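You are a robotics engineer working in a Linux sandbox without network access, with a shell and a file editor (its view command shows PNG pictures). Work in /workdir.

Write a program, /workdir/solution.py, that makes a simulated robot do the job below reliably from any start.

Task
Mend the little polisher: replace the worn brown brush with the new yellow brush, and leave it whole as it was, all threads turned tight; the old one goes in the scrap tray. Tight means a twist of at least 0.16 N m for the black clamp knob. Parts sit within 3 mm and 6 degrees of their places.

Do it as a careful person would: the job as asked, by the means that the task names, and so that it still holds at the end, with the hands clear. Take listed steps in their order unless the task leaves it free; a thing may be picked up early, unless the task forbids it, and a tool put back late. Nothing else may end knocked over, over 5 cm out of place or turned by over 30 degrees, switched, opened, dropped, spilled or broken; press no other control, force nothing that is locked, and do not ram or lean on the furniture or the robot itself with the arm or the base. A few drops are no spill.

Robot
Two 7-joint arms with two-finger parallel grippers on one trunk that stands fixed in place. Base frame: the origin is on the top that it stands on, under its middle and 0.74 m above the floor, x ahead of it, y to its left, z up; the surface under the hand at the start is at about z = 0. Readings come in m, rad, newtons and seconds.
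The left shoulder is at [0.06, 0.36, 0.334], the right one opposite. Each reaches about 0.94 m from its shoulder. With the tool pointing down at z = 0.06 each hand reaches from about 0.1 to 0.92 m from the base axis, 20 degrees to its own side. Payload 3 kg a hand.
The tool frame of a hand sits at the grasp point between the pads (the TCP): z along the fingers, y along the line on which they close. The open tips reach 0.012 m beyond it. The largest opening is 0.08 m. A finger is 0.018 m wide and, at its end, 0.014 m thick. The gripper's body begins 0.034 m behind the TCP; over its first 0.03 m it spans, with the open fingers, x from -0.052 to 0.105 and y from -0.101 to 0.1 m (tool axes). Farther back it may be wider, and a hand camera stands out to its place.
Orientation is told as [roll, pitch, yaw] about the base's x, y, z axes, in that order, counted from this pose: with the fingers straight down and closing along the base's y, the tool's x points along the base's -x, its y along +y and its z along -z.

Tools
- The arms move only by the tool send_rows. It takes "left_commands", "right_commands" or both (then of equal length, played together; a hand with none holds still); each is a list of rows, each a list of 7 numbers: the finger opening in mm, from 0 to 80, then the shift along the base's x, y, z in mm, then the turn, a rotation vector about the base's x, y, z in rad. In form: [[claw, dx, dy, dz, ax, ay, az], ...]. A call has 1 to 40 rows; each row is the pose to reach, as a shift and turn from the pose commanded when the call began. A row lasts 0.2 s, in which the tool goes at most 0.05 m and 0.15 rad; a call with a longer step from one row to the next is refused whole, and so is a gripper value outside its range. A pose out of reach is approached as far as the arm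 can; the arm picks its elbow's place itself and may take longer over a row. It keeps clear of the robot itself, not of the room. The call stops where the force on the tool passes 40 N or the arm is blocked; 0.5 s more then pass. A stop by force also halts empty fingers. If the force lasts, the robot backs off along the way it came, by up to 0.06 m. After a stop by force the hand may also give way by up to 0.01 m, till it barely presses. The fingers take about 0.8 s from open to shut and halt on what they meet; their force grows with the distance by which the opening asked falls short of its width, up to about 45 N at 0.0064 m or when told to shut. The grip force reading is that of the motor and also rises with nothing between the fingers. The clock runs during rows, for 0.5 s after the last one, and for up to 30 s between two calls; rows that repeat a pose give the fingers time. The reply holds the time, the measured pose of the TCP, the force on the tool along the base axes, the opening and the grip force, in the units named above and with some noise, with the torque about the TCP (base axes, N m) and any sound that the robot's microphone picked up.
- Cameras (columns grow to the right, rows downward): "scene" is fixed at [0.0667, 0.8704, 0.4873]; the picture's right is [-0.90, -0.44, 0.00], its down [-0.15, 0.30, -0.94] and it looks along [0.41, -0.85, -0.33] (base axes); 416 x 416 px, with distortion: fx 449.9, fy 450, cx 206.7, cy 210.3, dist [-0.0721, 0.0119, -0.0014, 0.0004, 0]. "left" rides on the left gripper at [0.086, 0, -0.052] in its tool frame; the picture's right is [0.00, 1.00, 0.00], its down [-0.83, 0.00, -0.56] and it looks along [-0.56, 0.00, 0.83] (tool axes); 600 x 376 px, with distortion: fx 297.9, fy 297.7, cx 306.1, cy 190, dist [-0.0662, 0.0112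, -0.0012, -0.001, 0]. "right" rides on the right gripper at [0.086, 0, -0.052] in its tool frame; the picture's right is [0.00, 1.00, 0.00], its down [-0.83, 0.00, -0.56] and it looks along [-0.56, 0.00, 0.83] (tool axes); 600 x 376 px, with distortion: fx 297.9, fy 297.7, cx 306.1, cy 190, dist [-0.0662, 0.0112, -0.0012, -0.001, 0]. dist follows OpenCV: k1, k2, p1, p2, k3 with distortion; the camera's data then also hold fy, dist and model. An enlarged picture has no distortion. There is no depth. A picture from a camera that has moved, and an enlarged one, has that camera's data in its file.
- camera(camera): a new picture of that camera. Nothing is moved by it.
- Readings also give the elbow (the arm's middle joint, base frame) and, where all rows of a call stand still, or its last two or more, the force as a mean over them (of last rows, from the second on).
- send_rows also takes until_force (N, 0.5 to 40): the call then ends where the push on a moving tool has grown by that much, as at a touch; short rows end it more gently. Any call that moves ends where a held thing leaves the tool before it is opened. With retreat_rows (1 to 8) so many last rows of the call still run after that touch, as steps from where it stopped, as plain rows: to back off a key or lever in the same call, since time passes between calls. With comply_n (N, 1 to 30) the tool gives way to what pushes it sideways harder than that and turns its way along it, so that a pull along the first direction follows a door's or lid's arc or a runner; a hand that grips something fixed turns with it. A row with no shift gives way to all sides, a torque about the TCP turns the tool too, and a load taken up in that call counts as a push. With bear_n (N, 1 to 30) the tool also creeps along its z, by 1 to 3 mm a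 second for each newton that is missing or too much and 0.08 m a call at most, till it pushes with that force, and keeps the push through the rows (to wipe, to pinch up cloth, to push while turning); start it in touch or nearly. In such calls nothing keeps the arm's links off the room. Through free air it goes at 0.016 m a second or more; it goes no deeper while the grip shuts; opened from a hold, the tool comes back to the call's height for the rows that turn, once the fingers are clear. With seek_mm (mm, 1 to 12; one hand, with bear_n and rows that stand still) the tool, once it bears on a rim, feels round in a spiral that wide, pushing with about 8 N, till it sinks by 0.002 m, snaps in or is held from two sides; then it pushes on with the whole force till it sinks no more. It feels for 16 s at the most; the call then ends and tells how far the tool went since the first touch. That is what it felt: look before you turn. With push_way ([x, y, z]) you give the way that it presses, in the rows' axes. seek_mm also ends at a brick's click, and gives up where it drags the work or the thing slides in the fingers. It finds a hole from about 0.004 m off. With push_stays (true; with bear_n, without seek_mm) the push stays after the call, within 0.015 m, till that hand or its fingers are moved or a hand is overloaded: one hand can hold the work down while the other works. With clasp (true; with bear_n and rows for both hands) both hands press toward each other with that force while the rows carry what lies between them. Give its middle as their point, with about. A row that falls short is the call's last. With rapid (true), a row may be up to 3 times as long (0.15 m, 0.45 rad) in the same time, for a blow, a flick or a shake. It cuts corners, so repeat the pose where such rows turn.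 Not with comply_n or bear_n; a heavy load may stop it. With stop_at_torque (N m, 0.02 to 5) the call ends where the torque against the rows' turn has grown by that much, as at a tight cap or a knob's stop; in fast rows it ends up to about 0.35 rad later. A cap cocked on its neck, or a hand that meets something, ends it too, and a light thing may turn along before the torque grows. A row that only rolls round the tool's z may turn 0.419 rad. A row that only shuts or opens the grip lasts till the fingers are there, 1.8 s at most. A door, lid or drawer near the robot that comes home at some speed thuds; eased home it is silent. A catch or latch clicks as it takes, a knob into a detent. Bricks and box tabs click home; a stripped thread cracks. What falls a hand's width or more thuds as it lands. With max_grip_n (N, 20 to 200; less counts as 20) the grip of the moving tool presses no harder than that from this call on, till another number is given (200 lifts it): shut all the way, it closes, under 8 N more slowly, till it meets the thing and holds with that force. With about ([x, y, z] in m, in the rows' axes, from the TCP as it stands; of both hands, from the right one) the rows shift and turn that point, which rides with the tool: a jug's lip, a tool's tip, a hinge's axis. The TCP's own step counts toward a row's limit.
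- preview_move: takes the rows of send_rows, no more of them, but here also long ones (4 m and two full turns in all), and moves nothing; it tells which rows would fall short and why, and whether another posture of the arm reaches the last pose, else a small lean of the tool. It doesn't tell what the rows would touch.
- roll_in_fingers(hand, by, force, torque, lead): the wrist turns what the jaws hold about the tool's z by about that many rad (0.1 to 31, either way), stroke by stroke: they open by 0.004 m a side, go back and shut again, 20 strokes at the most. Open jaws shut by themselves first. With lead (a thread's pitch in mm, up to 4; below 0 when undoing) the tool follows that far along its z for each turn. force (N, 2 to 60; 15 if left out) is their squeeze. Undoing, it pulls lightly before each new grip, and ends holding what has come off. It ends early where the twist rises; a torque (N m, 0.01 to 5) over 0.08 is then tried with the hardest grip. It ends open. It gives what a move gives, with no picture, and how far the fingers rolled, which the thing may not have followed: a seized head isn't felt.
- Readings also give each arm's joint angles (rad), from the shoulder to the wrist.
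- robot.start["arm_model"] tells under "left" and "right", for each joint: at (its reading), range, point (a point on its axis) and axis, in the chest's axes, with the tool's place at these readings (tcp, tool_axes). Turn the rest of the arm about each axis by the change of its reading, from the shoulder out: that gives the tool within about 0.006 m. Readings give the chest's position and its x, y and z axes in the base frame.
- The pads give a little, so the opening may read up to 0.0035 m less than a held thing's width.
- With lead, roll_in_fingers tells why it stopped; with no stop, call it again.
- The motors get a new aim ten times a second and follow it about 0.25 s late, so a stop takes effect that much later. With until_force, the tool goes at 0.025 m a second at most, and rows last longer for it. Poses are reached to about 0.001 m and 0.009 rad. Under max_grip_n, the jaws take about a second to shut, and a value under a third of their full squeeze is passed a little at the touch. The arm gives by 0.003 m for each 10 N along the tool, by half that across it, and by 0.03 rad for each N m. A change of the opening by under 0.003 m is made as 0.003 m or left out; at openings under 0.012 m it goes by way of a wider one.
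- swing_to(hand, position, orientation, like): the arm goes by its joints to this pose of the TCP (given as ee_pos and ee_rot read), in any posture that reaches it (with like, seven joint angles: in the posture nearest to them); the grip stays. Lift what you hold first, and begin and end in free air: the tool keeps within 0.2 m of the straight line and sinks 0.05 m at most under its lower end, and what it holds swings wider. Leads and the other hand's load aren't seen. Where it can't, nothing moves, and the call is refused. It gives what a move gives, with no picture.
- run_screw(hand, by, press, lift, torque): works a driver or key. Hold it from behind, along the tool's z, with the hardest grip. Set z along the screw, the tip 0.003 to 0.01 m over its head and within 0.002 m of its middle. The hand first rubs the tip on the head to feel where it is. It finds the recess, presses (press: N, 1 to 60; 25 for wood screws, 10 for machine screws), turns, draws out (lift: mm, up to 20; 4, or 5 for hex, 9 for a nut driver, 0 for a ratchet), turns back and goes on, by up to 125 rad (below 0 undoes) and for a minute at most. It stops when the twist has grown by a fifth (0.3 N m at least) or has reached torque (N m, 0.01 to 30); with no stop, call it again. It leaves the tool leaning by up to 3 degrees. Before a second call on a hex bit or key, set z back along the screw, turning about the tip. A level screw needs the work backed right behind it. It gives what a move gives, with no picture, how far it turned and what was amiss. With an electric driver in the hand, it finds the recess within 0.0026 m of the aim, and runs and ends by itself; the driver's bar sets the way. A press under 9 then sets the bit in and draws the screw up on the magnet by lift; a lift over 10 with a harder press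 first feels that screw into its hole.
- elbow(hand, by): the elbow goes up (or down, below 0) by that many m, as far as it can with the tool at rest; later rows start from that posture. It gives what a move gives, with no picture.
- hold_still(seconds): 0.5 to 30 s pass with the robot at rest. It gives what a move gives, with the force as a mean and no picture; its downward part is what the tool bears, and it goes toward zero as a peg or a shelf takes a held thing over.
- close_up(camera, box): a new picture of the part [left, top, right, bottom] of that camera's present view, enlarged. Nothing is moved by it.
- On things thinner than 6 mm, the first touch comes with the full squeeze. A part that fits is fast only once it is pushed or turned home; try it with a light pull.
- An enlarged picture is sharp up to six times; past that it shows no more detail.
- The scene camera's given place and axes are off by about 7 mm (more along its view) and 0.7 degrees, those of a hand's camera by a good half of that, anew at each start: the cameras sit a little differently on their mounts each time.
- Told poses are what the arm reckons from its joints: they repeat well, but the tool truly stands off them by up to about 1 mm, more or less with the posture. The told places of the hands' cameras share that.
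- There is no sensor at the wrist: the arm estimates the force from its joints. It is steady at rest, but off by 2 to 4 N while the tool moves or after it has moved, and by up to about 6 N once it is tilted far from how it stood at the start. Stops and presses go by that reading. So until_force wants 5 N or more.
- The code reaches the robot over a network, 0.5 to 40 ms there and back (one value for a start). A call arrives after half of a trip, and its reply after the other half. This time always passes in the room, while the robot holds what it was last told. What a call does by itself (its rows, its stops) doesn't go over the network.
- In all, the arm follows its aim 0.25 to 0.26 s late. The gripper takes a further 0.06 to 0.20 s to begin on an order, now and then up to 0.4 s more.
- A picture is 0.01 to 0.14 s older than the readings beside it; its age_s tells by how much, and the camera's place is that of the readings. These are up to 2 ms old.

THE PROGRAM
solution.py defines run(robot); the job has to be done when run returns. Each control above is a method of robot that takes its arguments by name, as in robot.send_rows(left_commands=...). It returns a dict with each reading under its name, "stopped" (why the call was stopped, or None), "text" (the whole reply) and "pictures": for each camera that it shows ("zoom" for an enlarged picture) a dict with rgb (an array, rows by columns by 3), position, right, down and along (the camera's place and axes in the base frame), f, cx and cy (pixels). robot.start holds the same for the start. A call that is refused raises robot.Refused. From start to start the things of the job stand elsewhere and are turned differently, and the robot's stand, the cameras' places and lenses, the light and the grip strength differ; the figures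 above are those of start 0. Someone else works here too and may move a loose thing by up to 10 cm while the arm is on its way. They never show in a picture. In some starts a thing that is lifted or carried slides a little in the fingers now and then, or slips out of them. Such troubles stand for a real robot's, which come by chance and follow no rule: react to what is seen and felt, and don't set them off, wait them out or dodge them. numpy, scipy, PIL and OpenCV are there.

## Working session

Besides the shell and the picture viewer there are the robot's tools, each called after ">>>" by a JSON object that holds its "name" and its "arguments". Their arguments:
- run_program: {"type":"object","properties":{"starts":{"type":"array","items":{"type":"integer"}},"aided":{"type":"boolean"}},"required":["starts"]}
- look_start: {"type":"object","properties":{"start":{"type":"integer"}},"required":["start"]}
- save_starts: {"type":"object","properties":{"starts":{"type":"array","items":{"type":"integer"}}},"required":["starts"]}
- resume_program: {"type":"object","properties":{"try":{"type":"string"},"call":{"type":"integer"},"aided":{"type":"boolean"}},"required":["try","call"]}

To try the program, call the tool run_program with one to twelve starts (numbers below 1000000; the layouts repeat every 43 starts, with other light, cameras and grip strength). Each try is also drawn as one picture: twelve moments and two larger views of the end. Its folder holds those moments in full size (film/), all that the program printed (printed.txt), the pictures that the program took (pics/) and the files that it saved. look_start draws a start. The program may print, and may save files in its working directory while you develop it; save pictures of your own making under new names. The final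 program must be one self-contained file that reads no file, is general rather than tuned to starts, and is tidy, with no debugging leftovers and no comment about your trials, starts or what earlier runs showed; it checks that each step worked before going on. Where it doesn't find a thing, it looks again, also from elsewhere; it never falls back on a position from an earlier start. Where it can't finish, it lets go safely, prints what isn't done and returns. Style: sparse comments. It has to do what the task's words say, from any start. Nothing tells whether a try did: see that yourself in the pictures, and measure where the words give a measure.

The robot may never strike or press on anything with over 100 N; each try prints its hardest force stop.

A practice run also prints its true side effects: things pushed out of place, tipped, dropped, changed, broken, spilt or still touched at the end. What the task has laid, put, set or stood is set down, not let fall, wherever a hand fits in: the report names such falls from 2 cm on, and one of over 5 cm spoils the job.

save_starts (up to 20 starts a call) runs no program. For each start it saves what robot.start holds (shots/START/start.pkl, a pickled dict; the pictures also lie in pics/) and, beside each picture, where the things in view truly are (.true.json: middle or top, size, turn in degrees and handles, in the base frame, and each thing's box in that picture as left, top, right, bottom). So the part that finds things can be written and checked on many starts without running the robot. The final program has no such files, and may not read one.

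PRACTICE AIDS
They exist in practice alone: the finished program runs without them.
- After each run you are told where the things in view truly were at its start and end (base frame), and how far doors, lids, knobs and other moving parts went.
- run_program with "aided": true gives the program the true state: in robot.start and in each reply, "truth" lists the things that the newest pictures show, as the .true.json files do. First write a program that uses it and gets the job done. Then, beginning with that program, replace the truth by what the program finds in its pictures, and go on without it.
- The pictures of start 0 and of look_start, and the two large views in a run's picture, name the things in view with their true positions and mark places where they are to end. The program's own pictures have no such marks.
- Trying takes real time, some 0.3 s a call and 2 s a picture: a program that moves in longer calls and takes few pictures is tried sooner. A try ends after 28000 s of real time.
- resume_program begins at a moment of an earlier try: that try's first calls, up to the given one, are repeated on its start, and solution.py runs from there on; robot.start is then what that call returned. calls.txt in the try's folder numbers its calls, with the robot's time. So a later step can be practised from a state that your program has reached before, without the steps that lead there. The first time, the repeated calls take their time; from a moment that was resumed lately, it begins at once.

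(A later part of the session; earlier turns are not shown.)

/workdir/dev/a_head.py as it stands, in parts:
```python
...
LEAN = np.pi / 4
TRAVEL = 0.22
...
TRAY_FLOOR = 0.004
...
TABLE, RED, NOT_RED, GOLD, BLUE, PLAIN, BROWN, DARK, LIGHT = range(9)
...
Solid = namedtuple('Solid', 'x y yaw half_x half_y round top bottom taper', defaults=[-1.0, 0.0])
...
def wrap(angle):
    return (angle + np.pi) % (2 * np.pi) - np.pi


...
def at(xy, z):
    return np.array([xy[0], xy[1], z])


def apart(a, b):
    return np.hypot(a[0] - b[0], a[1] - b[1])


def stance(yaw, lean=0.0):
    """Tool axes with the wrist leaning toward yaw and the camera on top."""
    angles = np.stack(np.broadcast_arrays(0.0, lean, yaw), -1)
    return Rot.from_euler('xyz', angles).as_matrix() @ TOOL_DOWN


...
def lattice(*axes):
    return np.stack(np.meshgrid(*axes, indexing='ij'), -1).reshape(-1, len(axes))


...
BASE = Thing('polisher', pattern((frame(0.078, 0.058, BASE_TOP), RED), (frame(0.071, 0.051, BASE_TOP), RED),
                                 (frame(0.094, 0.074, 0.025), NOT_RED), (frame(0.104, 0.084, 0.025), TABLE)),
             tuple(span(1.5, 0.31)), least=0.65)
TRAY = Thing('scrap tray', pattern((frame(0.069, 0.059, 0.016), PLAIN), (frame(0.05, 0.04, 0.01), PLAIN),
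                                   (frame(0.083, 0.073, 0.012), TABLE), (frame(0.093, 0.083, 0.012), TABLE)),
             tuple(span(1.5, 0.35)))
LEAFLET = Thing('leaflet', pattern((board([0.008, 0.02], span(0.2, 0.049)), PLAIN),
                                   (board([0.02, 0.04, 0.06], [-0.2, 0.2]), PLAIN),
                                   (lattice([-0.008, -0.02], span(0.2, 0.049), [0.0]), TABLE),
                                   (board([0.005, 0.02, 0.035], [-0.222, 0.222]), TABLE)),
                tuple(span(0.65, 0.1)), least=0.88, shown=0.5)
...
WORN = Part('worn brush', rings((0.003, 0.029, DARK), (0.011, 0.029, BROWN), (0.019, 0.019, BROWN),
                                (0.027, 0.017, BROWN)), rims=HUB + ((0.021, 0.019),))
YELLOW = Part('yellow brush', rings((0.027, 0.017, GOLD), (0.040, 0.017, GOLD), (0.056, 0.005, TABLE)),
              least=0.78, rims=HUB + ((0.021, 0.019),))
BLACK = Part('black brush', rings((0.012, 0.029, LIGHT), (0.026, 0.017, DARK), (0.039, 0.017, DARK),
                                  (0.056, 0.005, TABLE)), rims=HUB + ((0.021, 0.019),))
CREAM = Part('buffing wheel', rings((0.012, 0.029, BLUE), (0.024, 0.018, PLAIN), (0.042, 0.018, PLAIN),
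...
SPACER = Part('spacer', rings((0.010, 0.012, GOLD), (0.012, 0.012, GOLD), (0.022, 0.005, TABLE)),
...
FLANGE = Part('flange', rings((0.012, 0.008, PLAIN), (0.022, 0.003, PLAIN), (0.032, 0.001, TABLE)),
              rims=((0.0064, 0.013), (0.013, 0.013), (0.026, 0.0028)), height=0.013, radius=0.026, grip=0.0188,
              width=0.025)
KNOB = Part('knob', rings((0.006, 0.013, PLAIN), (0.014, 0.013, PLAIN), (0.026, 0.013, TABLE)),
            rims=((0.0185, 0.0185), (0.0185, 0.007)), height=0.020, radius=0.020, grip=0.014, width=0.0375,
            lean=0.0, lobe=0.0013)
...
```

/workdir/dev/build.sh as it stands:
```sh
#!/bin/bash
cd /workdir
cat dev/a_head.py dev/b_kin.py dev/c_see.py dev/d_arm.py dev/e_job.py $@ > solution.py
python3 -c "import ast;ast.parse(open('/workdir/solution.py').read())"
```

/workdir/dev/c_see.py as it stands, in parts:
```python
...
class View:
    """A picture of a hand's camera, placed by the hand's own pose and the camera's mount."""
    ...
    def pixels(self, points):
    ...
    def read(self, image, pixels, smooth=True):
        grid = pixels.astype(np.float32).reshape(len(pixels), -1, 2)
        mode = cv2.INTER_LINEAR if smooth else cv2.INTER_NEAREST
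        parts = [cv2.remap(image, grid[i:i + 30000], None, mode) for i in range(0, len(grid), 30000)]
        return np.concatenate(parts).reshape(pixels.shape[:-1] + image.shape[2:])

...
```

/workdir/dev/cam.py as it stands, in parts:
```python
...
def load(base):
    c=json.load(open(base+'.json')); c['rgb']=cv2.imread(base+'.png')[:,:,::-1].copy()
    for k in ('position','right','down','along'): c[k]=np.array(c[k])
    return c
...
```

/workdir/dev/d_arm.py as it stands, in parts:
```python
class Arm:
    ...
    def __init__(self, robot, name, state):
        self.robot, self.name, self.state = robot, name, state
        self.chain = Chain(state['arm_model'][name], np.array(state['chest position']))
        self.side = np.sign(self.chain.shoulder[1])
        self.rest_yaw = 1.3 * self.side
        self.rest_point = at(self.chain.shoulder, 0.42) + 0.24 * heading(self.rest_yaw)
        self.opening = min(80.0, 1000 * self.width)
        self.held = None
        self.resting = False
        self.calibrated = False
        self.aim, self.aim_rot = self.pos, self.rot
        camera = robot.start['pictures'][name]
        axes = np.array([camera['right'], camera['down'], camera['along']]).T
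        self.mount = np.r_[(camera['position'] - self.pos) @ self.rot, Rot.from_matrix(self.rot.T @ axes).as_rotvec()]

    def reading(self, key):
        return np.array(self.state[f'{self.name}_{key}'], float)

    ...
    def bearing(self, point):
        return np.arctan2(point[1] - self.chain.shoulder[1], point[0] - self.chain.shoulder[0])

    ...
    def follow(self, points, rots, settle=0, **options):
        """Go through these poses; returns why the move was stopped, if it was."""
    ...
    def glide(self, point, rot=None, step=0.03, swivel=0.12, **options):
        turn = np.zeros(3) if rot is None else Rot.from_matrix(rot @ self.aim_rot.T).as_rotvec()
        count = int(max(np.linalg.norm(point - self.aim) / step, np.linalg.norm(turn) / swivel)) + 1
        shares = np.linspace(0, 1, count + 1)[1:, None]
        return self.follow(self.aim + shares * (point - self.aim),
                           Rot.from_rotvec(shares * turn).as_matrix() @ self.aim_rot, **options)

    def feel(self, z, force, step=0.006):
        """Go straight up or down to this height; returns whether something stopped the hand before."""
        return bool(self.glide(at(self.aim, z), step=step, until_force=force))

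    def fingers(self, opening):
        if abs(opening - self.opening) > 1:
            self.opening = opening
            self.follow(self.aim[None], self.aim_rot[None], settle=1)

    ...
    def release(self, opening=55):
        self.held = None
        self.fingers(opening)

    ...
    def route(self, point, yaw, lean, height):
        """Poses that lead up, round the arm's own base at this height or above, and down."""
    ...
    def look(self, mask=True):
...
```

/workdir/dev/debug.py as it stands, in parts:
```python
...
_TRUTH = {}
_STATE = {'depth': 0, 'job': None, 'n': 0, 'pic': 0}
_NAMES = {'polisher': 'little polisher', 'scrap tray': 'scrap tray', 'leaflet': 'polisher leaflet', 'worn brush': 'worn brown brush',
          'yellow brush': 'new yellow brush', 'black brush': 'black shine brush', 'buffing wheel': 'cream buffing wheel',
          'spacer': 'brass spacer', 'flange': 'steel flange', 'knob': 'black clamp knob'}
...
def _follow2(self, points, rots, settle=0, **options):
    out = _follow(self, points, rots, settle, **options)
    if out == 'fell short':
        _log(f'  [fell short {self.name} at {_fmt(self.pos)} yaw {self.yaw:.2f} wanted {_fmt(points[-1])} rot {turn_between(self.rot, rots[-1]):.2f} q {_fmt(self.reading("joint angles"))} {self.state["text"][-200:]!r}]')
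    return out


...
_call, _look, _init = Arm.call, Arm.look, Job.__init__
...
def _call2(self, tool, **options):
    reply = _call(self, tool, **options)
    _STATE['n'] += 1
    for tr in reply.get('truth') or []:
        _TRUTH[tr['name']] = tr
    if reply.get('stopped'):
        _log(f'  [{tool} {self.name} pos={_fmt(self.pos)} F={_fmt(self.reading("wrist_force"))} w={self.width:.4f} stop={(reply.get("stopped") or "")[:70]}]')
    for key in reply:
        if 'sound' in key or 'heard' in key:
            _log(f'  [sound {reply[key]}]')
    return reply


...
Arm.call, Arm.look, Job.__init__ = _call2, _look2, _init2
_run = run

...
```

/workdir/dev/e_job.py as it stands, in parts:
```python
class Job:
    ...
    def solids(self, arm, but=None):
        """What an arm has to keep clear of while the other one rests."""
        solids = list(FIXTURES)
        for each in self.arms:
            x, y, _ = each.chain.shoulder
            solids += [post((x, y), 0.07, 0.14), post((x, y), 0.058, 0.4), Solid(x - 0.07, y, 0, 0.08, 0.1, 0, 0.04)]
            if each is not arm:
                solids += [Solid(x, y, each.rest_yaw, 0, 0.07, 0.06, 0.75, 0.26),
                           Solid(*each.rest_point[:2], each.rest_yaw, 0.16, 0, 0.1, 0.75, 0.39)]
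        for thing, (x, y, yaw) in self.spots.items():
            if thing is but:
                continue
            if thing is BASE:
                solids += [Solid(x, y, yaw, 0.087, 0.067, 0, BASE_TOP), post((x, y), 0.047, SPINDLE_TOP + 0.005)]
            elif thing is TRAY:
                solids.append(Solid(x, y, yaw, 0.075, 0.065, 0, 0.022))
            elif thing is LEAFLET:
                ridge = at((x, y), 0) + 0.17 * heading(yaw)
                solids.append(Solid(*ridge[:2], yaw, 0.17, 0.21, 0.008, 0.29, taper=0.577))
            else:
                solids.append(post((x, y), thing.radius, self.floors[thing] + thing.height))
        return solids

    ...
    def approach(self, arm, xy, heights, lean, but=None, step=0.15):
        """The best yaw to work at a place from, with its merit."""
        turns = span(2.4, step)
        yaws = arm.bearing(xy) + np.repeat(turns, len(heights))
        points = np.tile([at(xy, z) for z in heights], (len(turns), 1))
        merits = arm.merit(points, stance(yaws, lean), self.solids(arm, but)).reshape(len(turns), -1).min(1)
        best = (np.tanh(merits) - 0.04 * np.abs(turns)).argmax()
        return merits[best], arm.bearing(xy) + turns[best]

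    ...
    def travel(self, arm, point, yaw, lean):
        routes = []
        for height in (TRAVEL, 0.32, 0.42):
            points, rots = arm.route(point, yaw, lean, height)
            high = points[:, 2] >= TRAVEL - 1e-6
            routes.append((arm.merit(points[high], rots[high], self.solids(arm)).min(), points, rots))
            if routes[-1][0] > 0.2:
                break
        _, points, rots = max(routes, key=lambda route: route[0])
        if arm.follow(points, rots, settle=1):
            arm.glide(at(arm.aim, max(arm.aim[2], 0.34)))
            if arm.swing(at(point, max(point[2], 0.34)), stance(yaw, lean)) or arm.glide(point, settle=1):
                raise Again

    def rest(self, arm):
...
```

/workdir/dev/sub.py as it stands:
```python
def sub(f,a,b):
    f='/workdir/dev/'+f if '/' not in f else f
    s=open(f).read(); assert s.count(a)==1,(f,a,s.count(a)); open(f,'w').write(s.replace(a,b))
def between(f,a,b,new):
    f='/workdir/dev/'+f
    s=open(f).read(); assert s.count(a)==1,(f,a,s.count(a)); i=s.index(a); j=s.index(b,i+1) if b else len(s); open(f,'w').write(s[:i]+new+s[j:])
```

```bash
cd /workdir && python3 - <<'EOF'
exec(open('/workdir/dev/sub.py').read())
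sub('e_job.py',"Solid(x, y, each.rest_yaw, 0, 0.07, 0.06, 0.75, 0.26)","Solid(x, y, each.rest_yaw, 0, 0.07, 0.06, 0.75)")
sub('e_job.py',"""        best = (np.tanh(merits)""","""        for point, yaw in arm.blocked:
            merits[(np.abs(wrap(arm.bearing(xy) + turns - yaw)) < 0.4) & (apart(point, xy) < 0.025)] = -1
        best = (np.tanh(merits)""")
sub('e_job.py',"""or arm.glide(point, settle=1):
""","""or arm.glide(point, settle=1):
                arm.blocked.append((point, yaw))
""")
sub('d_arm.py',"""        self.calibrated = False
""","""        self.calibrated = False
        self.blocked = []
""")
sub('debug.py',""" {self.state["text"][-200:]!r}]""","]")
sub('debug.py',"""    reply = _call(self, tool, **options)
    _STATE['n'] += 1
""","""    _STATE['n'] += 1
    reply = _call(self, tool, **options)
""")
EOF
cat > dev/restore.py <<'EOF'


def restore(robot, start, run_name, stack, spots, resting):
    import pickle
    first = pickle.load(open(f'/workdir/shots/{start}/start.pkl', 'rb'))
    V = pickle.load(open(f'/workdir/runs/{run_name}/views.pkl', 'rb'))
    now = dict(robot.start)
    robot.start = dict(first)
    job = Job(robot)
    job.arms[0].state.update({k: v for k, v in now.items() if k != 'arm_model'})
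    for arm in job.arms:
        arm.mount = [w for w in V if w['arm'] == arm.name][-1]['mount']
        arm.calibrated, arm.resting = True, arm.name in resting
        arm.aim, arm.aim_rot, arm.opening = arm.pos, arm.rot, 1000 * arm.width
    job.stack = stack
    for thing, spot in spots.items():
        job.spots[thing] = np.array(spot, float)
        if isinstance(thing, Part):
            job.floors[thing] = TRAY_FLOOR if thing is WORN else 0.0
    vs = [View(w['picture'], w['pos'], w['rot'], w['mount']) for w in V if w['no'] in (2, 4, 5, 6)]
    cells = lattice(np.arange(0, 0.7, 0.005), np.arange(-0.8, 0.8, 0.005), [0.0]).reshape(140, -1, 3)
    free = np.any([v.read(v.colours, v.pixels(cells), smooth=False) >> TABLE & 1 for v in vs], 0)
    job.room = cells[::5, ::5].reshape(-1, 3), 0.005 * ndimage.distance_transform_edt(np.pad(free, 1))[1:-1:5, 1:-1:5].ravel()
    return job


def tell(name):
    t = _TRUTH[_NAMES[name]]
    print(name, t['centre'], 'tilt', t['tilt'], 'yaw', t['yaw'])
    return np.array(t['centre']), np.radians(t['yaw'])
EOF
cat > dev/x2.py <<'EOF'


def _run(robot):
    job = restore(robot, 6, '018_start6', [], {BASE: (0.224, -0.098, -1.55), TRAY: (0.26, 0.135, 1.57), LEAFLET: (0.424, -0.19, -0.17),
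        YELLOW: (0.196, -0.321, 0), SPACER: (0.4, 0.2, 0), BLACK: (0.299, 0.324, 0), CREAM: (0.099, 0.098, 0), FLANGE: (0.4, 0.099, 0),
        KNOB: (0.374, 0, 0), WORN: (0.259, 0.138, 0)}, ('right',))
    A, B = job.arms

    def views(arm, xy, yaw):
        for z in (0.22, 0.09):
            job.travel(arm, at(xy, z), yaw, LEAN) if z > 0.2 else arm.glide(at(xy, z), settle=1)
            arm.look()

    def flip(part, A, B, grip_a, grip_b, width_a, width_b, place):
        xy = job.spots[part]
        yaw = job.approach(A, xy, (grip_a, TRAVEL), 0.0, but=part)[1]
        A.release(75)
        job.travel(A, at(xy, 0.05), yaw, 0.0)
        A.feel(grip_a, 8)
        A.fingers(width_a - 9)
        print('A holds', A.width, A.pos)
        meet = np.array([0.36, 0, 0.36])
        print(A.follow(*A.route(meet, A.side * np.pi / 2, np.pi / 2, 0.36)), A.pos, A.reading('joint angles'))
        B.release(62)
        gap = part.height - 2 * 0.0 - (part.height - grip_a) - (part.height - grip_b)
        gap = grip_a + grip_b - part.height
        goal = meet + gap * B.side * np.array([0, 1, 0])
        rot = stance(B.side * np.pi / 2, np.pi / 2) @ Rot.from_euler('z', B.side * np.pi / 2).as_matrix()
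        before = goal + 0.1 * B.side * np.array([0, 1, 0])
        print(B.follow(*B.route(before, B.side * np.pi / 2, np.pi / 2, 0.36)), B.pos, B.reading('joint angles'))
        print(B.glide(before, rot, swivel=0.3, settle=1), B.reading('joint angles'))
        B.look()
        print('in', B.glide(goal, step=0.01, until_force=8), B.pos - goal, B.reading('joint angles'))
        B.fingers(width_b - 9)
        print('B holds', B.width, B.reading('wrist_force'), A.reading('wrist_force'))
        B.look()
        A.release(75)
        print(A.glide(meet + 0.1 * A.side * np.array([0, 1, 0])), B.width)
        job.rest(A)
        B.glide(B.aim, stance(B.side * np.pi / 2, np.pi / 2), swivel=0.3)
        yaw = job.approach(B, place, (grip_b, TRAVEL), 0.0, but=part)[1]
        job.travel(B, at(place, grip_b + 0.03), yaw, 0.0)
        B.feel(grip_b - 0.005, 5, step=0.003)
        print('down', B.pos)
        B.release(70)
        job.spots[part] = at(place, 0)
        views(B, place, job.approach(B, place, (0.09, TRAVEL), LEAN, but=part)[1])
        tell(part.name)

    # the spacer on its edge
    xy = job.spots[SPACER]
    job.travel(A, at(xy, 0.06), 0.0, -0.3)
    A.feel(0.0155, 8)
    A.fingers(20)
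    print('spacer', A.width, A.pos)
    A.glide(at(xy, 0.06))
    A.glide(at(xy, 0.06), stance(0, 1.15))
    A.feel(0.02, 5, step=0.003)
    print('low', A.pos)
    A.release()
    A.glide(at(xy, 0.1))
    views(A, xy, 0.0)
    tell('spacer')
    flip(KNOB, A, B, 0.014, 0.014, 37.5, 37.5, (0.34, -0.3))
    job.rest(B)
    flip(FLANGE, A, B, 0.0165, 0.0145, 25, 52, (0.35, -0.42))
EOF
grep -n "^193 \|^192 " runs/018_start6/calls.txt; dev/build.sh dev/debug.py dev/restore.py dev/x2.py; sed -i 's/^_run = run$/_run = run/' dev/debug.py
```

```text
192:192 337.2 s send_rows
193:193 337.2 s camera
```

>>> {"name": "resume_program", "arguments": {"try": "018_start6", "call": 193, "aided": true}}

```text
start 6: the program ran to its end; ended at 519 s after 76 calls; force stops 0; side effects: none; picture: runs/019_start6/film.png
truly, at the start (base frame, m): little polisher middle [0.224, -0.098, 0.085], turned -89.0 degrees; new yellow brush middle [0.196, -0.321, 0.015], turned 80.0 degrees; black shine brush middle [0.224, -0.098, 0.102], turned -89.0 degrees; cream buffing wheel middle [0.224, -0.098, 0.131], turned -89.0 degrees; steel flange middle [0.224, -0.098, 0.152], turned -89.0 degrees; black clamp knob middle [0.224, -0.098, 0.169], turned -89.0 degrees; worn brown brush middle [0.224, -0.098, 0.061], turned -89.0 degrees; scrap tray top [0.26, 0.135, 0.004], turned -90.0 degrees; polisher leaflet middle [0.519, -0.207, 0.133], turned -100.0 degrees
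truly, at the end (base frame, m): little polisher middle [0.224, -0.098, 0.085], turned -89.0 degrees; new yellow brush middle [0.196, -0.321, 0.015], turned 80.0 degrees; brass spacer middle [0.476, 0.167, 0.006], turned -158.0 degrees; black shine brush middle [0.299, 0.324, 0.015], turned -121.0 degrees; cream buffing wheel middle [0.099, 0.098, 0.015], turned -126.0 degrees; steel flange middle [0.35, -0.421, 0.007], turned -80.0 degrees; black clamp knob middle [0.34, -0.3, 0.01], turned -2.0 degrees; worn brown brush middle [0.259, 0.138, 0.019], turned -161.0 degrees; scrap tray top [0.26, 0.135, 0.004], turned -90.0 degrees; polisher leaflet middle [0.519, -0.207, 0.133], turned -100.0 degrees; shoelace box middle [0.7, -0.58, 0.05], turned -97.0 degrees
spacer 0.0202 [0.3999 0.2    0.0158]
low [0.3998 0.2    0.0293]
spacer [0.476, 0.167, 0.006] tilt 0 yaw -158.0
A holds 0.0379 [3.742e-01 1.000e-04 1.420e-02]
None [ 0.3607 -0.0005  0.3601] [-1.201  1.082  1.932  2.665  1.775  0.297  0.323]
None [ 0.3599 -0.108   0.3595] [-0.557 -0.648  0.702  2.906  1.881  1.833  0.805]
None [-0.688 -0.73   0.824  2.911  1.939  1.936 -0.73 ]
in None [ 3.e-04  0.e+00 -1.e-04] [-0.52  -0.696  1.012  2.815  2.231  1.703 -0.67 ]
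B holds 0.0377 [ 4.9 -3.3 -3.8] [-1.1 -1.3 -1.4]
None 0.0377
down [ 0.3407 -0.3001  0.0137]
knob [0.34, -0.3, 0.01] tilt 180 yaw -2.0
A holds 0.0236 [0.3998 0.0993 0.016 ]
None [3.599e-01 2.000e-04 3.591e-01] [-0.307 -0.518  0.827  2.782  2.143  1.529  0.799]
None [ 0.3597 -0.1181  0.3599] [-0.593 -0.651  0.695  2.906  1.847  1.864  0.801]
None [-0.71  -0.73   0.805  2.915  1.901  1.957 -0.74 ]
in None [-3.e-04  4.e-04 -1.e-04] [-0.527 -0.712  0.993  2.831  2.211  1.726 -0.668]
B holds 0.0474 [ 5.1 -3.8 -3.9] [-2.3 -0.7  2.4]
None 0.0474
down [ 0.3504 -0.4204  0.0146]
flange [0.35, -0.421, 0.007] tilt 180 yaw -80.0
calls 76 pics 10 time 519.4 cpu 1
```

```bash
cd /workdir && wc -l dev/*.py && cat dev/build.sh && cat dev/a_head.py dev/b_kin.py
```

```text
  191 dev/a_head.py
   55 dev/b_kin.py
  233 dev/c_see.py
   31 dev/cam.py
  191 dev/d_arm.py
  145 dev/debug.py
   21 dev/e1.py
   16 dev/e10.py
   23 dev/e2.py
   18 dev/e3.py
   25 dev/e4.py
   68 dev/e5.py
   43 dev/e6.py
   20 dev/e7.py
   33 dev/e8.py
   21 dev/e9.py
  473 dev/e_job.py
   15 dev/ev.py
   35 dev/exp_lib.py
   42 dev/kin.py
   39 dev/lib.py
    1 dev/model0.py
    9 dev/mont.py
   34 dev/off.py
   30 dev/restore.py
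    6 dev/sub.py
   13 dev/t1.py
   24 dev/x1.py
   66 dev/x2.py
 1921 total
#!/bin/bash
cd /workdir
cat dev/a_head.py dev/b_kin.py dev/c_see.py dev/d_arm.py dev/e_job.py $@ > solution.py
python3 -c "import ast;ast.parse(open('/workdir/solution.py').read())"
"""Replace the worn brush of the little polisher.

The parts come off the spindle one by one and wait on the table, the worn brush goes in the tray,
and the stack is built up again on the new brush. All places are measured with the hands' cameras.
"""
from collections import namedtuple
from dataclasses import dataclass

import cv2
import numpy as np
from scipy import ndimage, optimize
from scipy.spatial.transform import Rotation as Rot

UP = np.array([0.0, 0.0, 1.0])
TOOL_DOWN = np.diag([-1.0, 1.0, -1.0])
# At this lean the spindle passes between the palm and the hand's camera.
LEAN = np.pi / 4
TRAVEL = 0.22

SPINDLE_TOP = 0.170
KNOB_ON_TIP = 0.166
COLLAR_TOP = 0.046
BASE_TOP = 0.040
TRAY_FLOOR = 0.004
BORE = 0.0064
PITCH = 0.00125

TABLE, RED, NOT_RED, GOLD, BLUE, PLAIN, BROWN, DARK, LIGHT = range(9)

# An upright box with rounded corners, whose faces along x may lean inward.
Solid = namedtuple('Solid', 'x y yaw half_x half_y round top bottom taper', defaults=[-1.0, 0.0])

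# The robot's mast, the things along the back of the table, and the walls.
FIXTURES = (Solid(0, 0, 0, 0, 0, 0.03, 2.0), Solid(0, 0, 0, 0, 0, 0.05, 0.06), Solid(0, 0, 0, 0.075, 0.027, 0, 0.13),
            Solid(1.6, 0, 0, 1.0, 2.0, 0, 0.21), Solid(1.76, 0, 0, 1.0, 2.0, 0, 2.0),
            Solid(0, 1.88, 0, 2.0, 1.0, 0, 2.0), Solid(0, -1.88, 0, 2.0, 1.0, 0, 2.0))

# Balls round the gripper and the wrist: x, y, z in the tool frame, and the radius.
HAND_BALLS = np.array(
    [[0, y, -0.004, 0.013] for y in (-0.034, 0.034)]
    + [[0, y, z, 0.024] for y in (-0.082, -0.04, 0, 0.04, 0.082) for z in (-0.056, -0.088)]
    + [[0.094, 0, -0.066, 0.026], [-0.041, 0, -0.055, 0.02], [-0.041, 0, -0.075, 0.02]]
    + [[0, 0, z, 0.052] for z in (-0.14, -0.19, -0.24)])


class Trouble(Exception):
    """The job can't go on."""


    """The step has to be planned anew."""


class Slip(Exception):
    """The held part has left the fingers."""


def wrap(angle):
    return (angle + np.pi) % (2 * np.pi) - np.pi


def heading(yaw):
    return np.stack(np.broadcast_arrays(np.cos(yaw), np.sin(yaw), 0.0), -1)


def at(xy, z):
    return np.array([xy[0], xy[1], z])


def apart(a, b):
    return np.hypot(a[0] - b[0], a[1] - b[1])


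def stance(yaw, lean=0.0):
    """Tool axes with the wrist leaning toward yaw and the camera on top."""
    angles = np.stack(np.broadcast_arrays(0.0, lean, yaw), -1)
    return Rot.from_euler('xyz', angles).as_matrix() @ TOOL_DOWN


def turn_between(a, b):
    return Rot.from_matrix(a @ b.T).magnitude()


def span(half, step):
    return step * np.arange(-int(half / step), int(half / step) + 1)


def lattice(*axes):
    return np.stack(np.meshgrid(*axes, indexing='ij'), -1).reshape(-1, len(axes))


def circle(radius, z, count):
    return radius * heading(np.linspace(0, 2 * np.pi, count, endpoint=False)) + z * UP


def frame(half_x, half_y, z):
    shares = np.linspace(-0.85, 0.85, 5)
    return np.r_[lattice(half_x * shares, [-half_y, half_y], [z]), lattice([-half_x, half_x], half_y * shares, [z])]


def board(rises, sides):
    """Points on the leaflet's sloping face, from the middle of its front edge."""
    return lattice(rises, sides) @ np.array([[0.5, 0, 0.866], [0, 1, 0]])


def pattern(*groups):
    """Points with the colour expected at each, from groups of (points, colour)."""
    return (np.concatenate([points for points, _ in groups]),
            np.concatenate([np.full(len(points), 1 << colour, np.uint16) for points, colour in groups]))


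def rings(*faces):
    return pattern(*((circle(radius, z, 16), colour) for radius, z, colour in faces))


def post(xy, radius, top):
    return Solid(xy[0], xy[1], 0.0, 0.0, 0.0, radius, top)


def distance(solids, points):
    """Distance of points from the nearest solid."""
    nearest = np.full(points.shape[:-1], 1.0)
    for s in solids:
        dx, dy = points[..., 0] - s.x, points[..., 1] - s.y
        u = np.abs(dx * np.cos(s.yaw) + dy * np.sin(s.yaw)) - s.half_x
        u = (u + s.taper * points[..., 2]) / np.hypot(1, s.taper)
        v = np.abs(dy * np.cos(s.yaw) - dx * np.sin(s.yaw)) - s.half_y
        side = np.hypot(np.maximum(u, 0), np.maximum(v, 0)) + np.minimum(np.maximum(u, v), 0) - s.round
        above = np.maximum(points[..., 2] - s.top, s.bottom - points[..., 2])
        outside = np.hypot(np.maximum(side, 0), np.maximum(above, 0))
        nearest = np.minimum(nearest, outside + np.minimum(np.maximum(side, above), 0))
    return nearest


@dataclass(eq=False)
class Thing:
    name: str
    looks: tuple = ()
    yaws: tuple = (0.0,)
    least: float = 0.85  # share of its looks that has to match
    shown: float = 0.75  # share that has to be in view


@dataclass(eq=False)
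class Part(Thing):
    rims: tuple = ()  # circles: radius, height over the foot
    height: float = 0.029
    radius: float = 0.047
    grip: float = 0.0338  # height of the TCP over the foot
    width: float = 0.030  # as the fingers read it
    lean: float = LEAN
    lobe: float = 0.0


BASE = Thing('polisher', pattern((frame(0.078, 0.058, BASE_TOP), RED), (frame(0.071, 0.051, BASE_TOP), RED),
                                 (frame(0.094, 0.074, 0.025), NOT_RED), (frame(0.104, 0.084, 0.025), TABLE)),
             tuple(span(1.5, 0.31)), least=0.65)
TRAY = Thing('scrap tray', pattern((frame(0.069, 0.059, 0.016), PLAIN), (frame(0.05, 0.04, 0.01), PLAIN),
                                   (frame(0.083, 0.073, 0.012), TABLE), (frame(0.093, 0.083, 0.012), TABLE)),
             tuple(span(1.5, 0.35)))
LEAFLET = Thing('leaflet', pattern((board([0.008, 0.02], span(0.2, 0.049)), PLAIN),
                                   (board([0.02, 0.04, 0.06], [-0.2, 0.2]), PLAIN),
                                   (lattice([-0.008, -0.02], span(0.2, 0.049), [0.0]), TABLE),
                                   (board([0.005, 0.02, 0.035], [-0.222, 0.222]), TABLE)),
                tuple(span(0.65, 0.1)), least=0.88, shown=0.5)

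HUB = ((BORE, 0.029), (0.015, 0.029), (0.016, 0.028))
WHEEL_RIM = (0.0469, 0.018)
WORN = Part('worn brush', rings((0.003, 0.029, DARK), (0.011, 0.029, BROWN), (0.019, 0.019, BROWN),
                                (0.027, 0.017, BROWN)), rims=HUB + ((0.021, 0.019),))
YELLOW = Part('yellow brush', rings((0.027, 0.017, GOLD), (0.040, 0.017, GOLD), (0.056, 0.005, TABLE)),
              least=0.78, rims=HUB + ((0.021, 0.019),))
BLACK = Part('black brush', rings((0.012, 0.029, LIGHT), (0.026, 0.017, DARK), (0.039, 0.017, DARK),
                                  (0.056, 0.005, TABLE)), rims=HUB + ((0.021, 0.019),))
CREAM = Part('buffing wheel', rings((0.012, 0.029, BLUE), (0.024, 0.018, PLAIN), (0.042, 0.018, PLAIN),
                                    (0.056, 0.005, TABLE)), least=0.78, rims=HUB + ((0.0197, 0.019), WHEEL_RIM))
SPACER = Part('spacer', rings((0.010, 0.012, GOLD), (0.012, 0.012, GOLD), (0.022, 0.005, TABLE)),
              rims=((0.007, 0.012), (0.0144, 0.012)), height=0.012, radius=0.015, grip=0.017, width=0.029)
FLANGE = Part('flange', rings((0.012, 0.008, PLAIN), (0.022, 0.003, PLAIN), (0.032, 0.001, TABLE)),
              rims=((0.0064, 0.013), (0.013, 0.013), (0.026, 0.0028)), height=0.013, radius=0.026, grip=0.0188,
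              width=0.025)
KNOB = Part('knob', rings((0.006, 0.013, PLAIN), (0.014, 0.013, PLAIN), (0.026, 0.013, TABLE)),
            rims=((0.0185, 0.0185), (0.0185, 0.007)), height=0.020, radius=0.020, grip=0.014, width=0.0375,
            lean=0.0, lobe=0.0013)
# What shows of the bare spindle's foot, and of the wheel under the knob.
COLLAR = Part('collar', rims=((0.0178, 0.0), (0.0198, -0.003)), grip=0.0)
WHEEL = Part('wheel', rims=(WHEEL_RIM,), grip=0.0)

OVER_THE_BRUSH = (SPACER, BLACK, CREAM, FLANGE, KNOB)


class Chain:
    """Kinematics of one arm, for many postures at once."""

    def __init__(self, model, chest):
        self.zero = np.array(model['at'])
        self.low, self.high = np.array(model['range']).T
        self.point = np.array(model['point']) + chest
        self.axis = np.array(model['axis'])
        self.axis /= np.linalg.norm(self.axis, axis=1)[:, None]
        self.tcp = np.array(model['tcp']) + chest
        self.tool = Rot.from_matrix(np.array(model['tool_axes']).T).as_matrix()
        self.shoulder = self.point[0]
        self.mirror = np.sign(self.axis[0, 2])

    def forward(self, q):
        R = np.tile(np.eye(3), (len(q), 1, 1))
        t = np.zeros((len(q), 3))
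        points, axes = [], []
        for j in range(7):
            points.append(R @ self.point[j] + t)
            axes.append(R @ self.axis[j])
            R = R @ Rot.from_rotvec(np.outer(q[:, j] - self.zero[j], self.axis[j])).as_matrix()
            t = points[-1] - R @ self.point[j]
        return R @ self.tcp + t, R @ self.tool, np.stack(points, 1), np.stack(axes, 1)

    def inverse(self, p, R):
        """Postures with the elbow straight up, and how far each stays from the joints' limits."""
        out = p - 0.21 * R[:, :, 2] - self.shoulder
        bearing = np.arctan2(out[:, 1], out[:, 0])
        yaw = np.arctan2(-R[:, 0, 1], R[:, 1, 1])
        middle = (self.low[6] + self.high[6]) / 2
        q = np.tile([0, 0, 0, 2.1, 0, 1.1, 0], (len(p), 1))
        q[:, 0] = self.mirror * bearing
        q[:, 6] = middle + wrap(self.mirror * (bearing - yaw) - middle)
        free = [0, 1, 3, 4, 5, 6]
        for _ in range(20):
            tcp, tool, points, axes = self.forward(q)
            miss = np.c_[p - tcp, 0.3 * Rot.from_matrix(R @ tool.transpose(0, 2, 1)).as_rotvec()]
            J = np.concatenate([np.cross(axes, tcp[:, None] - points), 0.3 * axes], 2)[:, free]
            step = np.linalg.solve(J @ J.transpose(0, 2, 1) + 1e-4 * np.eye(6), J @ miss[..., None])[..., 0]
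            q[:, free] += step / np.maximum(1, np.abs(step).max(1) / 0.4)[:, None]
            q = np.clip(q, self.low, self.high)
        slack = np.minimum(q - self.low, self.high - q).min(1)
        slack = np.minimum(slack, 0.4 * (q[:, 3] - 0.6))
        return q, np.where(np.linalg.norm(miss, axis=1) < 0.002, slack, -1.0)

    def balls(self, q):
        """Centres and radii of balls that cover the hand, the wrist and the forearm."""
        tcp, tool, points, _ = self.forward(q)
        hand = tcp[:, None] + HAND_BALLS[:, :3] @ tool.transpose(0, 2, 1)
        shares = np.linspace(0, 1, 6)[:, None]
        arm = points[:, 4:5] * (1 - shares) + points[:, 3:4] * shares
        return np.concatenate([hand, arm], 1), np.r_[HAND_BALLS[:, 3], np.full(6, 0.08)]
```

```bash
cd /workdir && cat dev/c_see.py
```

```text
def colours(rgb):
    """One bit for each class of colour that a pixel belongs to."""
    r, g, b = np.moveaxis(cv2.GaussianBlur(rgb, (0, 0), 1.0) + 4, -1, 0)
    warm, cool = np.log(r / g), np.log(b / g)
    warmest = np.interp(r, [40, 100], [0.36, 0.2])
    table = (warm < -0.42 * cool - 0.09) & (warm < warmest) & (cool < -0.12)
    gold = (cool < -0.85) & (warm >= warmest) & (warm < 0.85)
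    red = (cool > -0.85) & (warm > 0.75)
    blue = cool > 0.4
    plain = ~(table | gold | red | blue)
    dark = plain & (r < 60)
    classes = {TABLE: table, RED: red, NOT_RED: ~red, GOLD: gold, BLUE: blue, PLAIN: plain,
               BROWN: plain & (warm > 0.2), DARK: dark, LIGHT: ~dark & ~table}
    return sum(mask.astype(np.uint16) << bit for bit, mask in classes.items())


class View:
    """A picture of a hand's camera, placed by the hand's own pose and the camera's mount."""

    def __init__(self, picture, pos, rot, mount):
        self.picture = picture
        self.place(pos, rot, mount)
        self.rgb = picture['rgb'].astype(np.float32)
        self.colours = colours(self.rgb)
        self.tone = np.sqrt(self.rgb + 4)
        self.clear = np.ones(self.rgb.shape[:2], np.uint8)

    def place(self, pos, rot, mount):
        self.pos, self.rot = pos, rot
        self.eye = pos + rot @ mount[:3]
        self.axes = rot @ Rot.from_rotvec(mount[3:]).as_matrix()

    def pixels(self, points):
        lens = self.picture
        x, y, z = np.moveaxis((points - self.eye) @ self.axes, -1, 0)
        z = np.maximum(z, 1e-3)
        x, y = np.clip(x / z, -1.5, 1.5), np.clip(y / z, -1.5, 1.5)
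        k1, k2, p1, p2, k3 = lens.get('dist', np.zeros(5))
        s = x * x + y * y
        gain = 1 + s * (k1 + s * (k2 + s * k3))
        u = x * gain + 2 * p1 * x * y + p2 * (s + 2 * x * x)
        v = y * gain + 2 * p2 * x * y + p1 * (s + 2 * y * y)
        return np.stack([lens['cx'] + lens['f'] * u, lens['cy'] + lens.get('fy', lens['f']) * v], -1)

    def hide(self, corners):
        """Leave out what lies behind a convex body, given in the tool frame."""
        hull = cv2.convexHull(self.pixels(self.pos + corners @ self.rot.T).round().astype(np.int32))
        cv2.fillConvexPoly(self.clear, hull, 0)
        self.colours *= self.clear

    def read(self, image, pixels, smooth=True):
        grid = pixels.astype(np.float32).reshape(len(pixels), -1, 2)
        mode = cv2.INTER_LINEAR if smooth else cv2.INTER_NEAREST
        parts = [cv2.remap(image, grid[i:i + 30000], None, mode) for i in range(0, len(grid), 30000)]
        return np.concatenate(parts).reshape(pixels.shape[:-1] + image.shape[2:])

    def shows(self, pixels):
        inner = np.pad(self.clear[3:-3, 3:-3], 3)
        return self.read(inner, pixels, smooth=False) > 0

    def across(self, points, tangents):
        pixels = self.pixels(points)
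        along = self.pixels(points + 1e-4 * tangents) - pixels
        return pixels, along[..., ::-1] * [1, -1] / (np.linalg.norm(along, axis=-1, keepdims=True) + 1e-9)

    def marks(self, points, tangents, reach):
        """The strongest edge across each point: its pixel, its normal, and whether there is one."""
        pixels, normals = self.across(points, tangents)
        steps = span(reach + 2, 0.25)
        profile = self.read(self.rgb, pixels[:, None] + steps[:, None] * normals[:, None])
        slope = np.linalg.norm(ndimage.gaussian_filter1d(profile, 2.5, 1, order=1, mode='nearest'), axis=2)
        slope *= 2 / np.sqrt(profile.mean((1, 2)) + 4)[:, None]
        rows, peak = np.arange(len(pixels)), slope[:, 8:-8].argmax(1) + 8
        before, top, after = (slope[rows, peak + k] for k in (-1, 0, 1))
        shift = steps[peak] + 0.125 * (before - after) / np.minimum(before - 2 * top + after, -1e-6)
        sharp = (top > 0.25) & (top >= before) & (top >= after) & self.shows(pixels)
        return pixels + np.where(sharp, shift, 0)[:, None] * normals, normals, sharp


def votes(views, thing, spots, z):
    """For each view and spot (x, y, yaw): the share of a thing's looks that is in view, and the share that matches."""
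    points, bits = thing.looks
    cos, sin = np.cos(spots[:, 2:]), np.sin(spots[:, 2:])
    world = np.stack(np.broadcast_arrays(spots[:, :1] + cos * points[:, 0] - sin * points[:, 1],
                                         spots[:, 1:2] + sin * points[:, 0] + cos * points[:, 1],
                                         z + points[:, 2]), -1)
    found = np.array([view.read(view.colours, view.pixels(world), smooth=False) for view in views])
    return (found > 0).mean(2), (found & bits > 0).mean(2)


def search(views, thing, middle, reach, z=0.0, taken=()):
    """The spot (x, y, yaw) within reach of the middle where a thing's looks fit best; None if they fit nowhere."""
    step = min(0.015, 0.2 * np.abs(thing.looks[0][:, :2]).max())
    turn = np.ptp(thing.yaws[:2])
    spots = lattice(middle[0] + span(reach[0], step), middle[1] + span(reach[1], step), thing.yaws)
    for _ in range(3):
        seen, right = np.concatenate([votes(views, thing, chunk, z)
                                      for chunk in np.array_split(spots, len(spots) // 5000 + 1)], 2)
        score = np.linalg.norm(np.maximum(right - 0.5 * seen, 0) / np.sqrt(seen + 0.3), 4, axis=0)
        score *= distance(taken, spots * [1, 1, 0]) > 0
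        first = score.argmax()
        near = (np.abs(spots - spots[first]) <= [0.02, 0.02, 0.2]).all(1)
        best = np.average(spots, 0, near * np.exp((score - score[first]) / 0.01))
        step, turn = step / 2.5, turn / 2.5
        spots = best + lattice(step * np.arange(-4, 5), step * np.arange(-4, 5), np.unique(turn * np.arange(-2, 3)))
    seen, right = seen[:, first], right[:, first]
    return best if score[first] > 0 and np.any((right >= thing.least * seen) & (seen >= thing.shown)) else None


def snap(edges, start, spread):
    """Adjust parameters till the edges that they give lie on the pictures' edges.

    Returns the parameters and, for each set of edges, the share of it that was met.
    """
    free = spread > 0

    def full(values):
        params = start.copy()
        params[free] += values * spread[free]
        return params

    def misses(values):
        return [((view.pixels(points) - marks) * normals).sum(1)[sharp & open_]
                for (view, points, _, _), (marks, normals, sharp, open_) in zip(edges(full(values)), found)]

    values = np.zeros(free.sum())
    for reach in (2.5, 1.5, 1.0):
        found = [(*view.marks(points, tangents, reach), open_ & view.shows(view.pixels(points)))
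                 for view, points, tangents, open_ in edges(full(values))]
        values = optimize.least_squares(lambda v: np.concatenate(misses(v) + [0.4 * v]), values,
                                        loss='cauchy', f_scale=0.3 * reach, max_nfev=20).x
    shares = [(np.abs(miss) < 0.6).sum() / max(marks[3].sum(), 30) for miss, marks in zip(misses(values), found)]
    return full(values), shares


def outline(part, held=False):
    """Points and tangents of a part's rims, from where the TCP grips it."""
    rims = part.rims + (((BORE, 0.0),) if held else ())
    points = np.concatenate([circle(radius, z - part.grip, 48) for radius, z in rims])
    angles = np.arctan2(points[:, 1], points[:, 0])
    return (points + part.lobe * np.cos(6 * angles)[:, None] * heading(angles),
            heading(angles + np.pi / 2) - 6 * part.lobe / part.radius * np.sin(6 * angles)[:, None] * heading(angles))


def in_sight(part, points, eye):
    """Which rim points the part's own higher faces leave open to the eye."""
    inner = np.hypot(points[:, 0], points[:, 1]) < BORE + 1e-5
    open_ = np.ones(len(points), bool)
    for radius, z in part.rims:
        rise = z - part.grip - points[:, 2]
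        ray = points + (eye - points) * (rise / (eye[2] - points[:, 2]))[:, None]
        out = np.hypot(ray[:, 0], ray[:, 1])
        open_ &= (rise < 0.002) | np.where(inner, out < BORE, out > radius + 0.0005)
    return open_


def rims(view, part, centre, axes, held=False):
    points, tangents = outline(part, held)
    return view, centre + points @ axes.T, tangents @ axes.T, in_sight(part, points, (view.eye - centre) @ axes)


def fit(view, part, centre, spread, axes=np.eye(3), held=False):
    """Shift and turn, within spread and in these axes, that lay a part's rims on the picture, and the share met."""
    spread = np.array(spread, float)
    trials = lattice(*(span(half, step) for half, step in zip(spread, (7e-4, 7e-4, 15e-4, 0.1, 0.1, 0.15))))
    points, tangents = outline(part, held)
    open_ = in_sight(part, points, (view.eye - centre) @ axes)
    turns = (axes @ Rot.from_rotvec(trials[:, 3:]).as_matrix()).transpose(0, 2, 1)
    pixels, normals = view.across(centre + (trials[:, :3] @ axes.T)[:, None] + points[open_] @ turns,
                                  tangents[open_] @ turns)
    contrast = view.read(view.tone, pixels + 0.8 * normals) - view.read(view.tone, pixels - 0.8 * normals)
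    score = np.tanh(np.linalg.norm(contrast, axis=2) / 2) * view.shows(pixels)

    def edges(p):
        return [rims(view, part, centre + axes @ p[:3], axes @ Rot.from_rotvec(p[3:]).as_matrix(), held)]

    params, (share,) = snap(edges, trials[score.mean(1).argmax()], spread)
    return params, share


def pad_edges(view):
    """Where the black pads of the open fingers meet the white."""
    shares = np.linspace(0, 1, 16)[:, None]
    points = np.r_[[0.00974, 0.0489, -0.004] + shares * [0, 0, 0.011], [0.005, 0.0471, -0.00674] - shares * [0.012, 0, 0]]
    points = np.r_[points, points * [1, -1, 1]]
    tangents = np.tile(np.repeat([[0, 0, 1.0], [1.0, 0, 0]], 16, 0), (2, 1))
    return view, view.pos + points @ view.rot.T, tangents @ view.rot.T, np.ones(64, bool)


def mount_by_pads(view, mount):
    """The camera's place on the hand, from the open fingers in its picture."""
    _, points, _, _ = pad_edges(view)
    outward = 0.0008 * np.repeat([1, -1], 32)[:, None] * view.rot[:, 1]
    shifts = lattice(span(0.013, 0.001), span(0.013, 0.001), span(0.021, 0.0015)) @ view.axes.T
    moved = points[::2] - shifts[:, None]
    light = np.log(view.tone.mean(2))
    step = view.read(light, view.pixels(moved + outward[::2])) - view.read(light, view.pixels(moved - outward[::2]))
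    score = np.tanh(2 * step).reshape(-1, 4, 8).mean(2)
    shift = shifts[(score.min(1) + score.mean(1)).argmax()] @ view.rot

    def edges(p):
        view.place(view.pos, view.rot, p)
        return [pad_edges(view)]

    mount, (share,) = snap(edges, mount + np.r_[shift, 0, 0, 0], np.repeat([0.005, 0.004], 3))
    return mount, share


def mount_by_part(views, mount, part, centre):
    """The camera's mount from views of the open fingers and of one part at several heights."""
    def edges(p):
        for view in views:
            view.place(view.pos, view.rot, p[:6])
        return [rims(view, part, at(p[6:], centre[2]), np.eye(3)) for view in views] + [pad_edges(v) for v in views]

    # A turn about the pads brings the views' first estimates together.
    seen = []
    for view in views:
        view.place(view.pos, view.rot, mount)
        seen.append(view.pixels(centre + fit(view, part, centre, (0.009, 0.009, 0, 0, 0, 0))[0][:3]))
    pads = views[0].pixels(pad_edges(views[0])[1])

    def misses(p):
        edges(p)
        apart = [view.pixels(at(p[6:], centre[2])) - pixel for view, pixel in zip(views, seen)]
        return np.r_[np.ravel(apart), 0.2 * np.ravel(views[0].pixels(pad_edges(views[0])[1]) - pads)]

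    params = optimize.least_squares(misses, np.r_[mount, centre[:2]], x_scale=0.001).x
    params, shares = snap(edges, params, np.repeat([0.005, 0.015, 0.01], [3, 3, 2]))
    edges(params)
    return params[:6], params[6:], min(shares[:len(views)])
```

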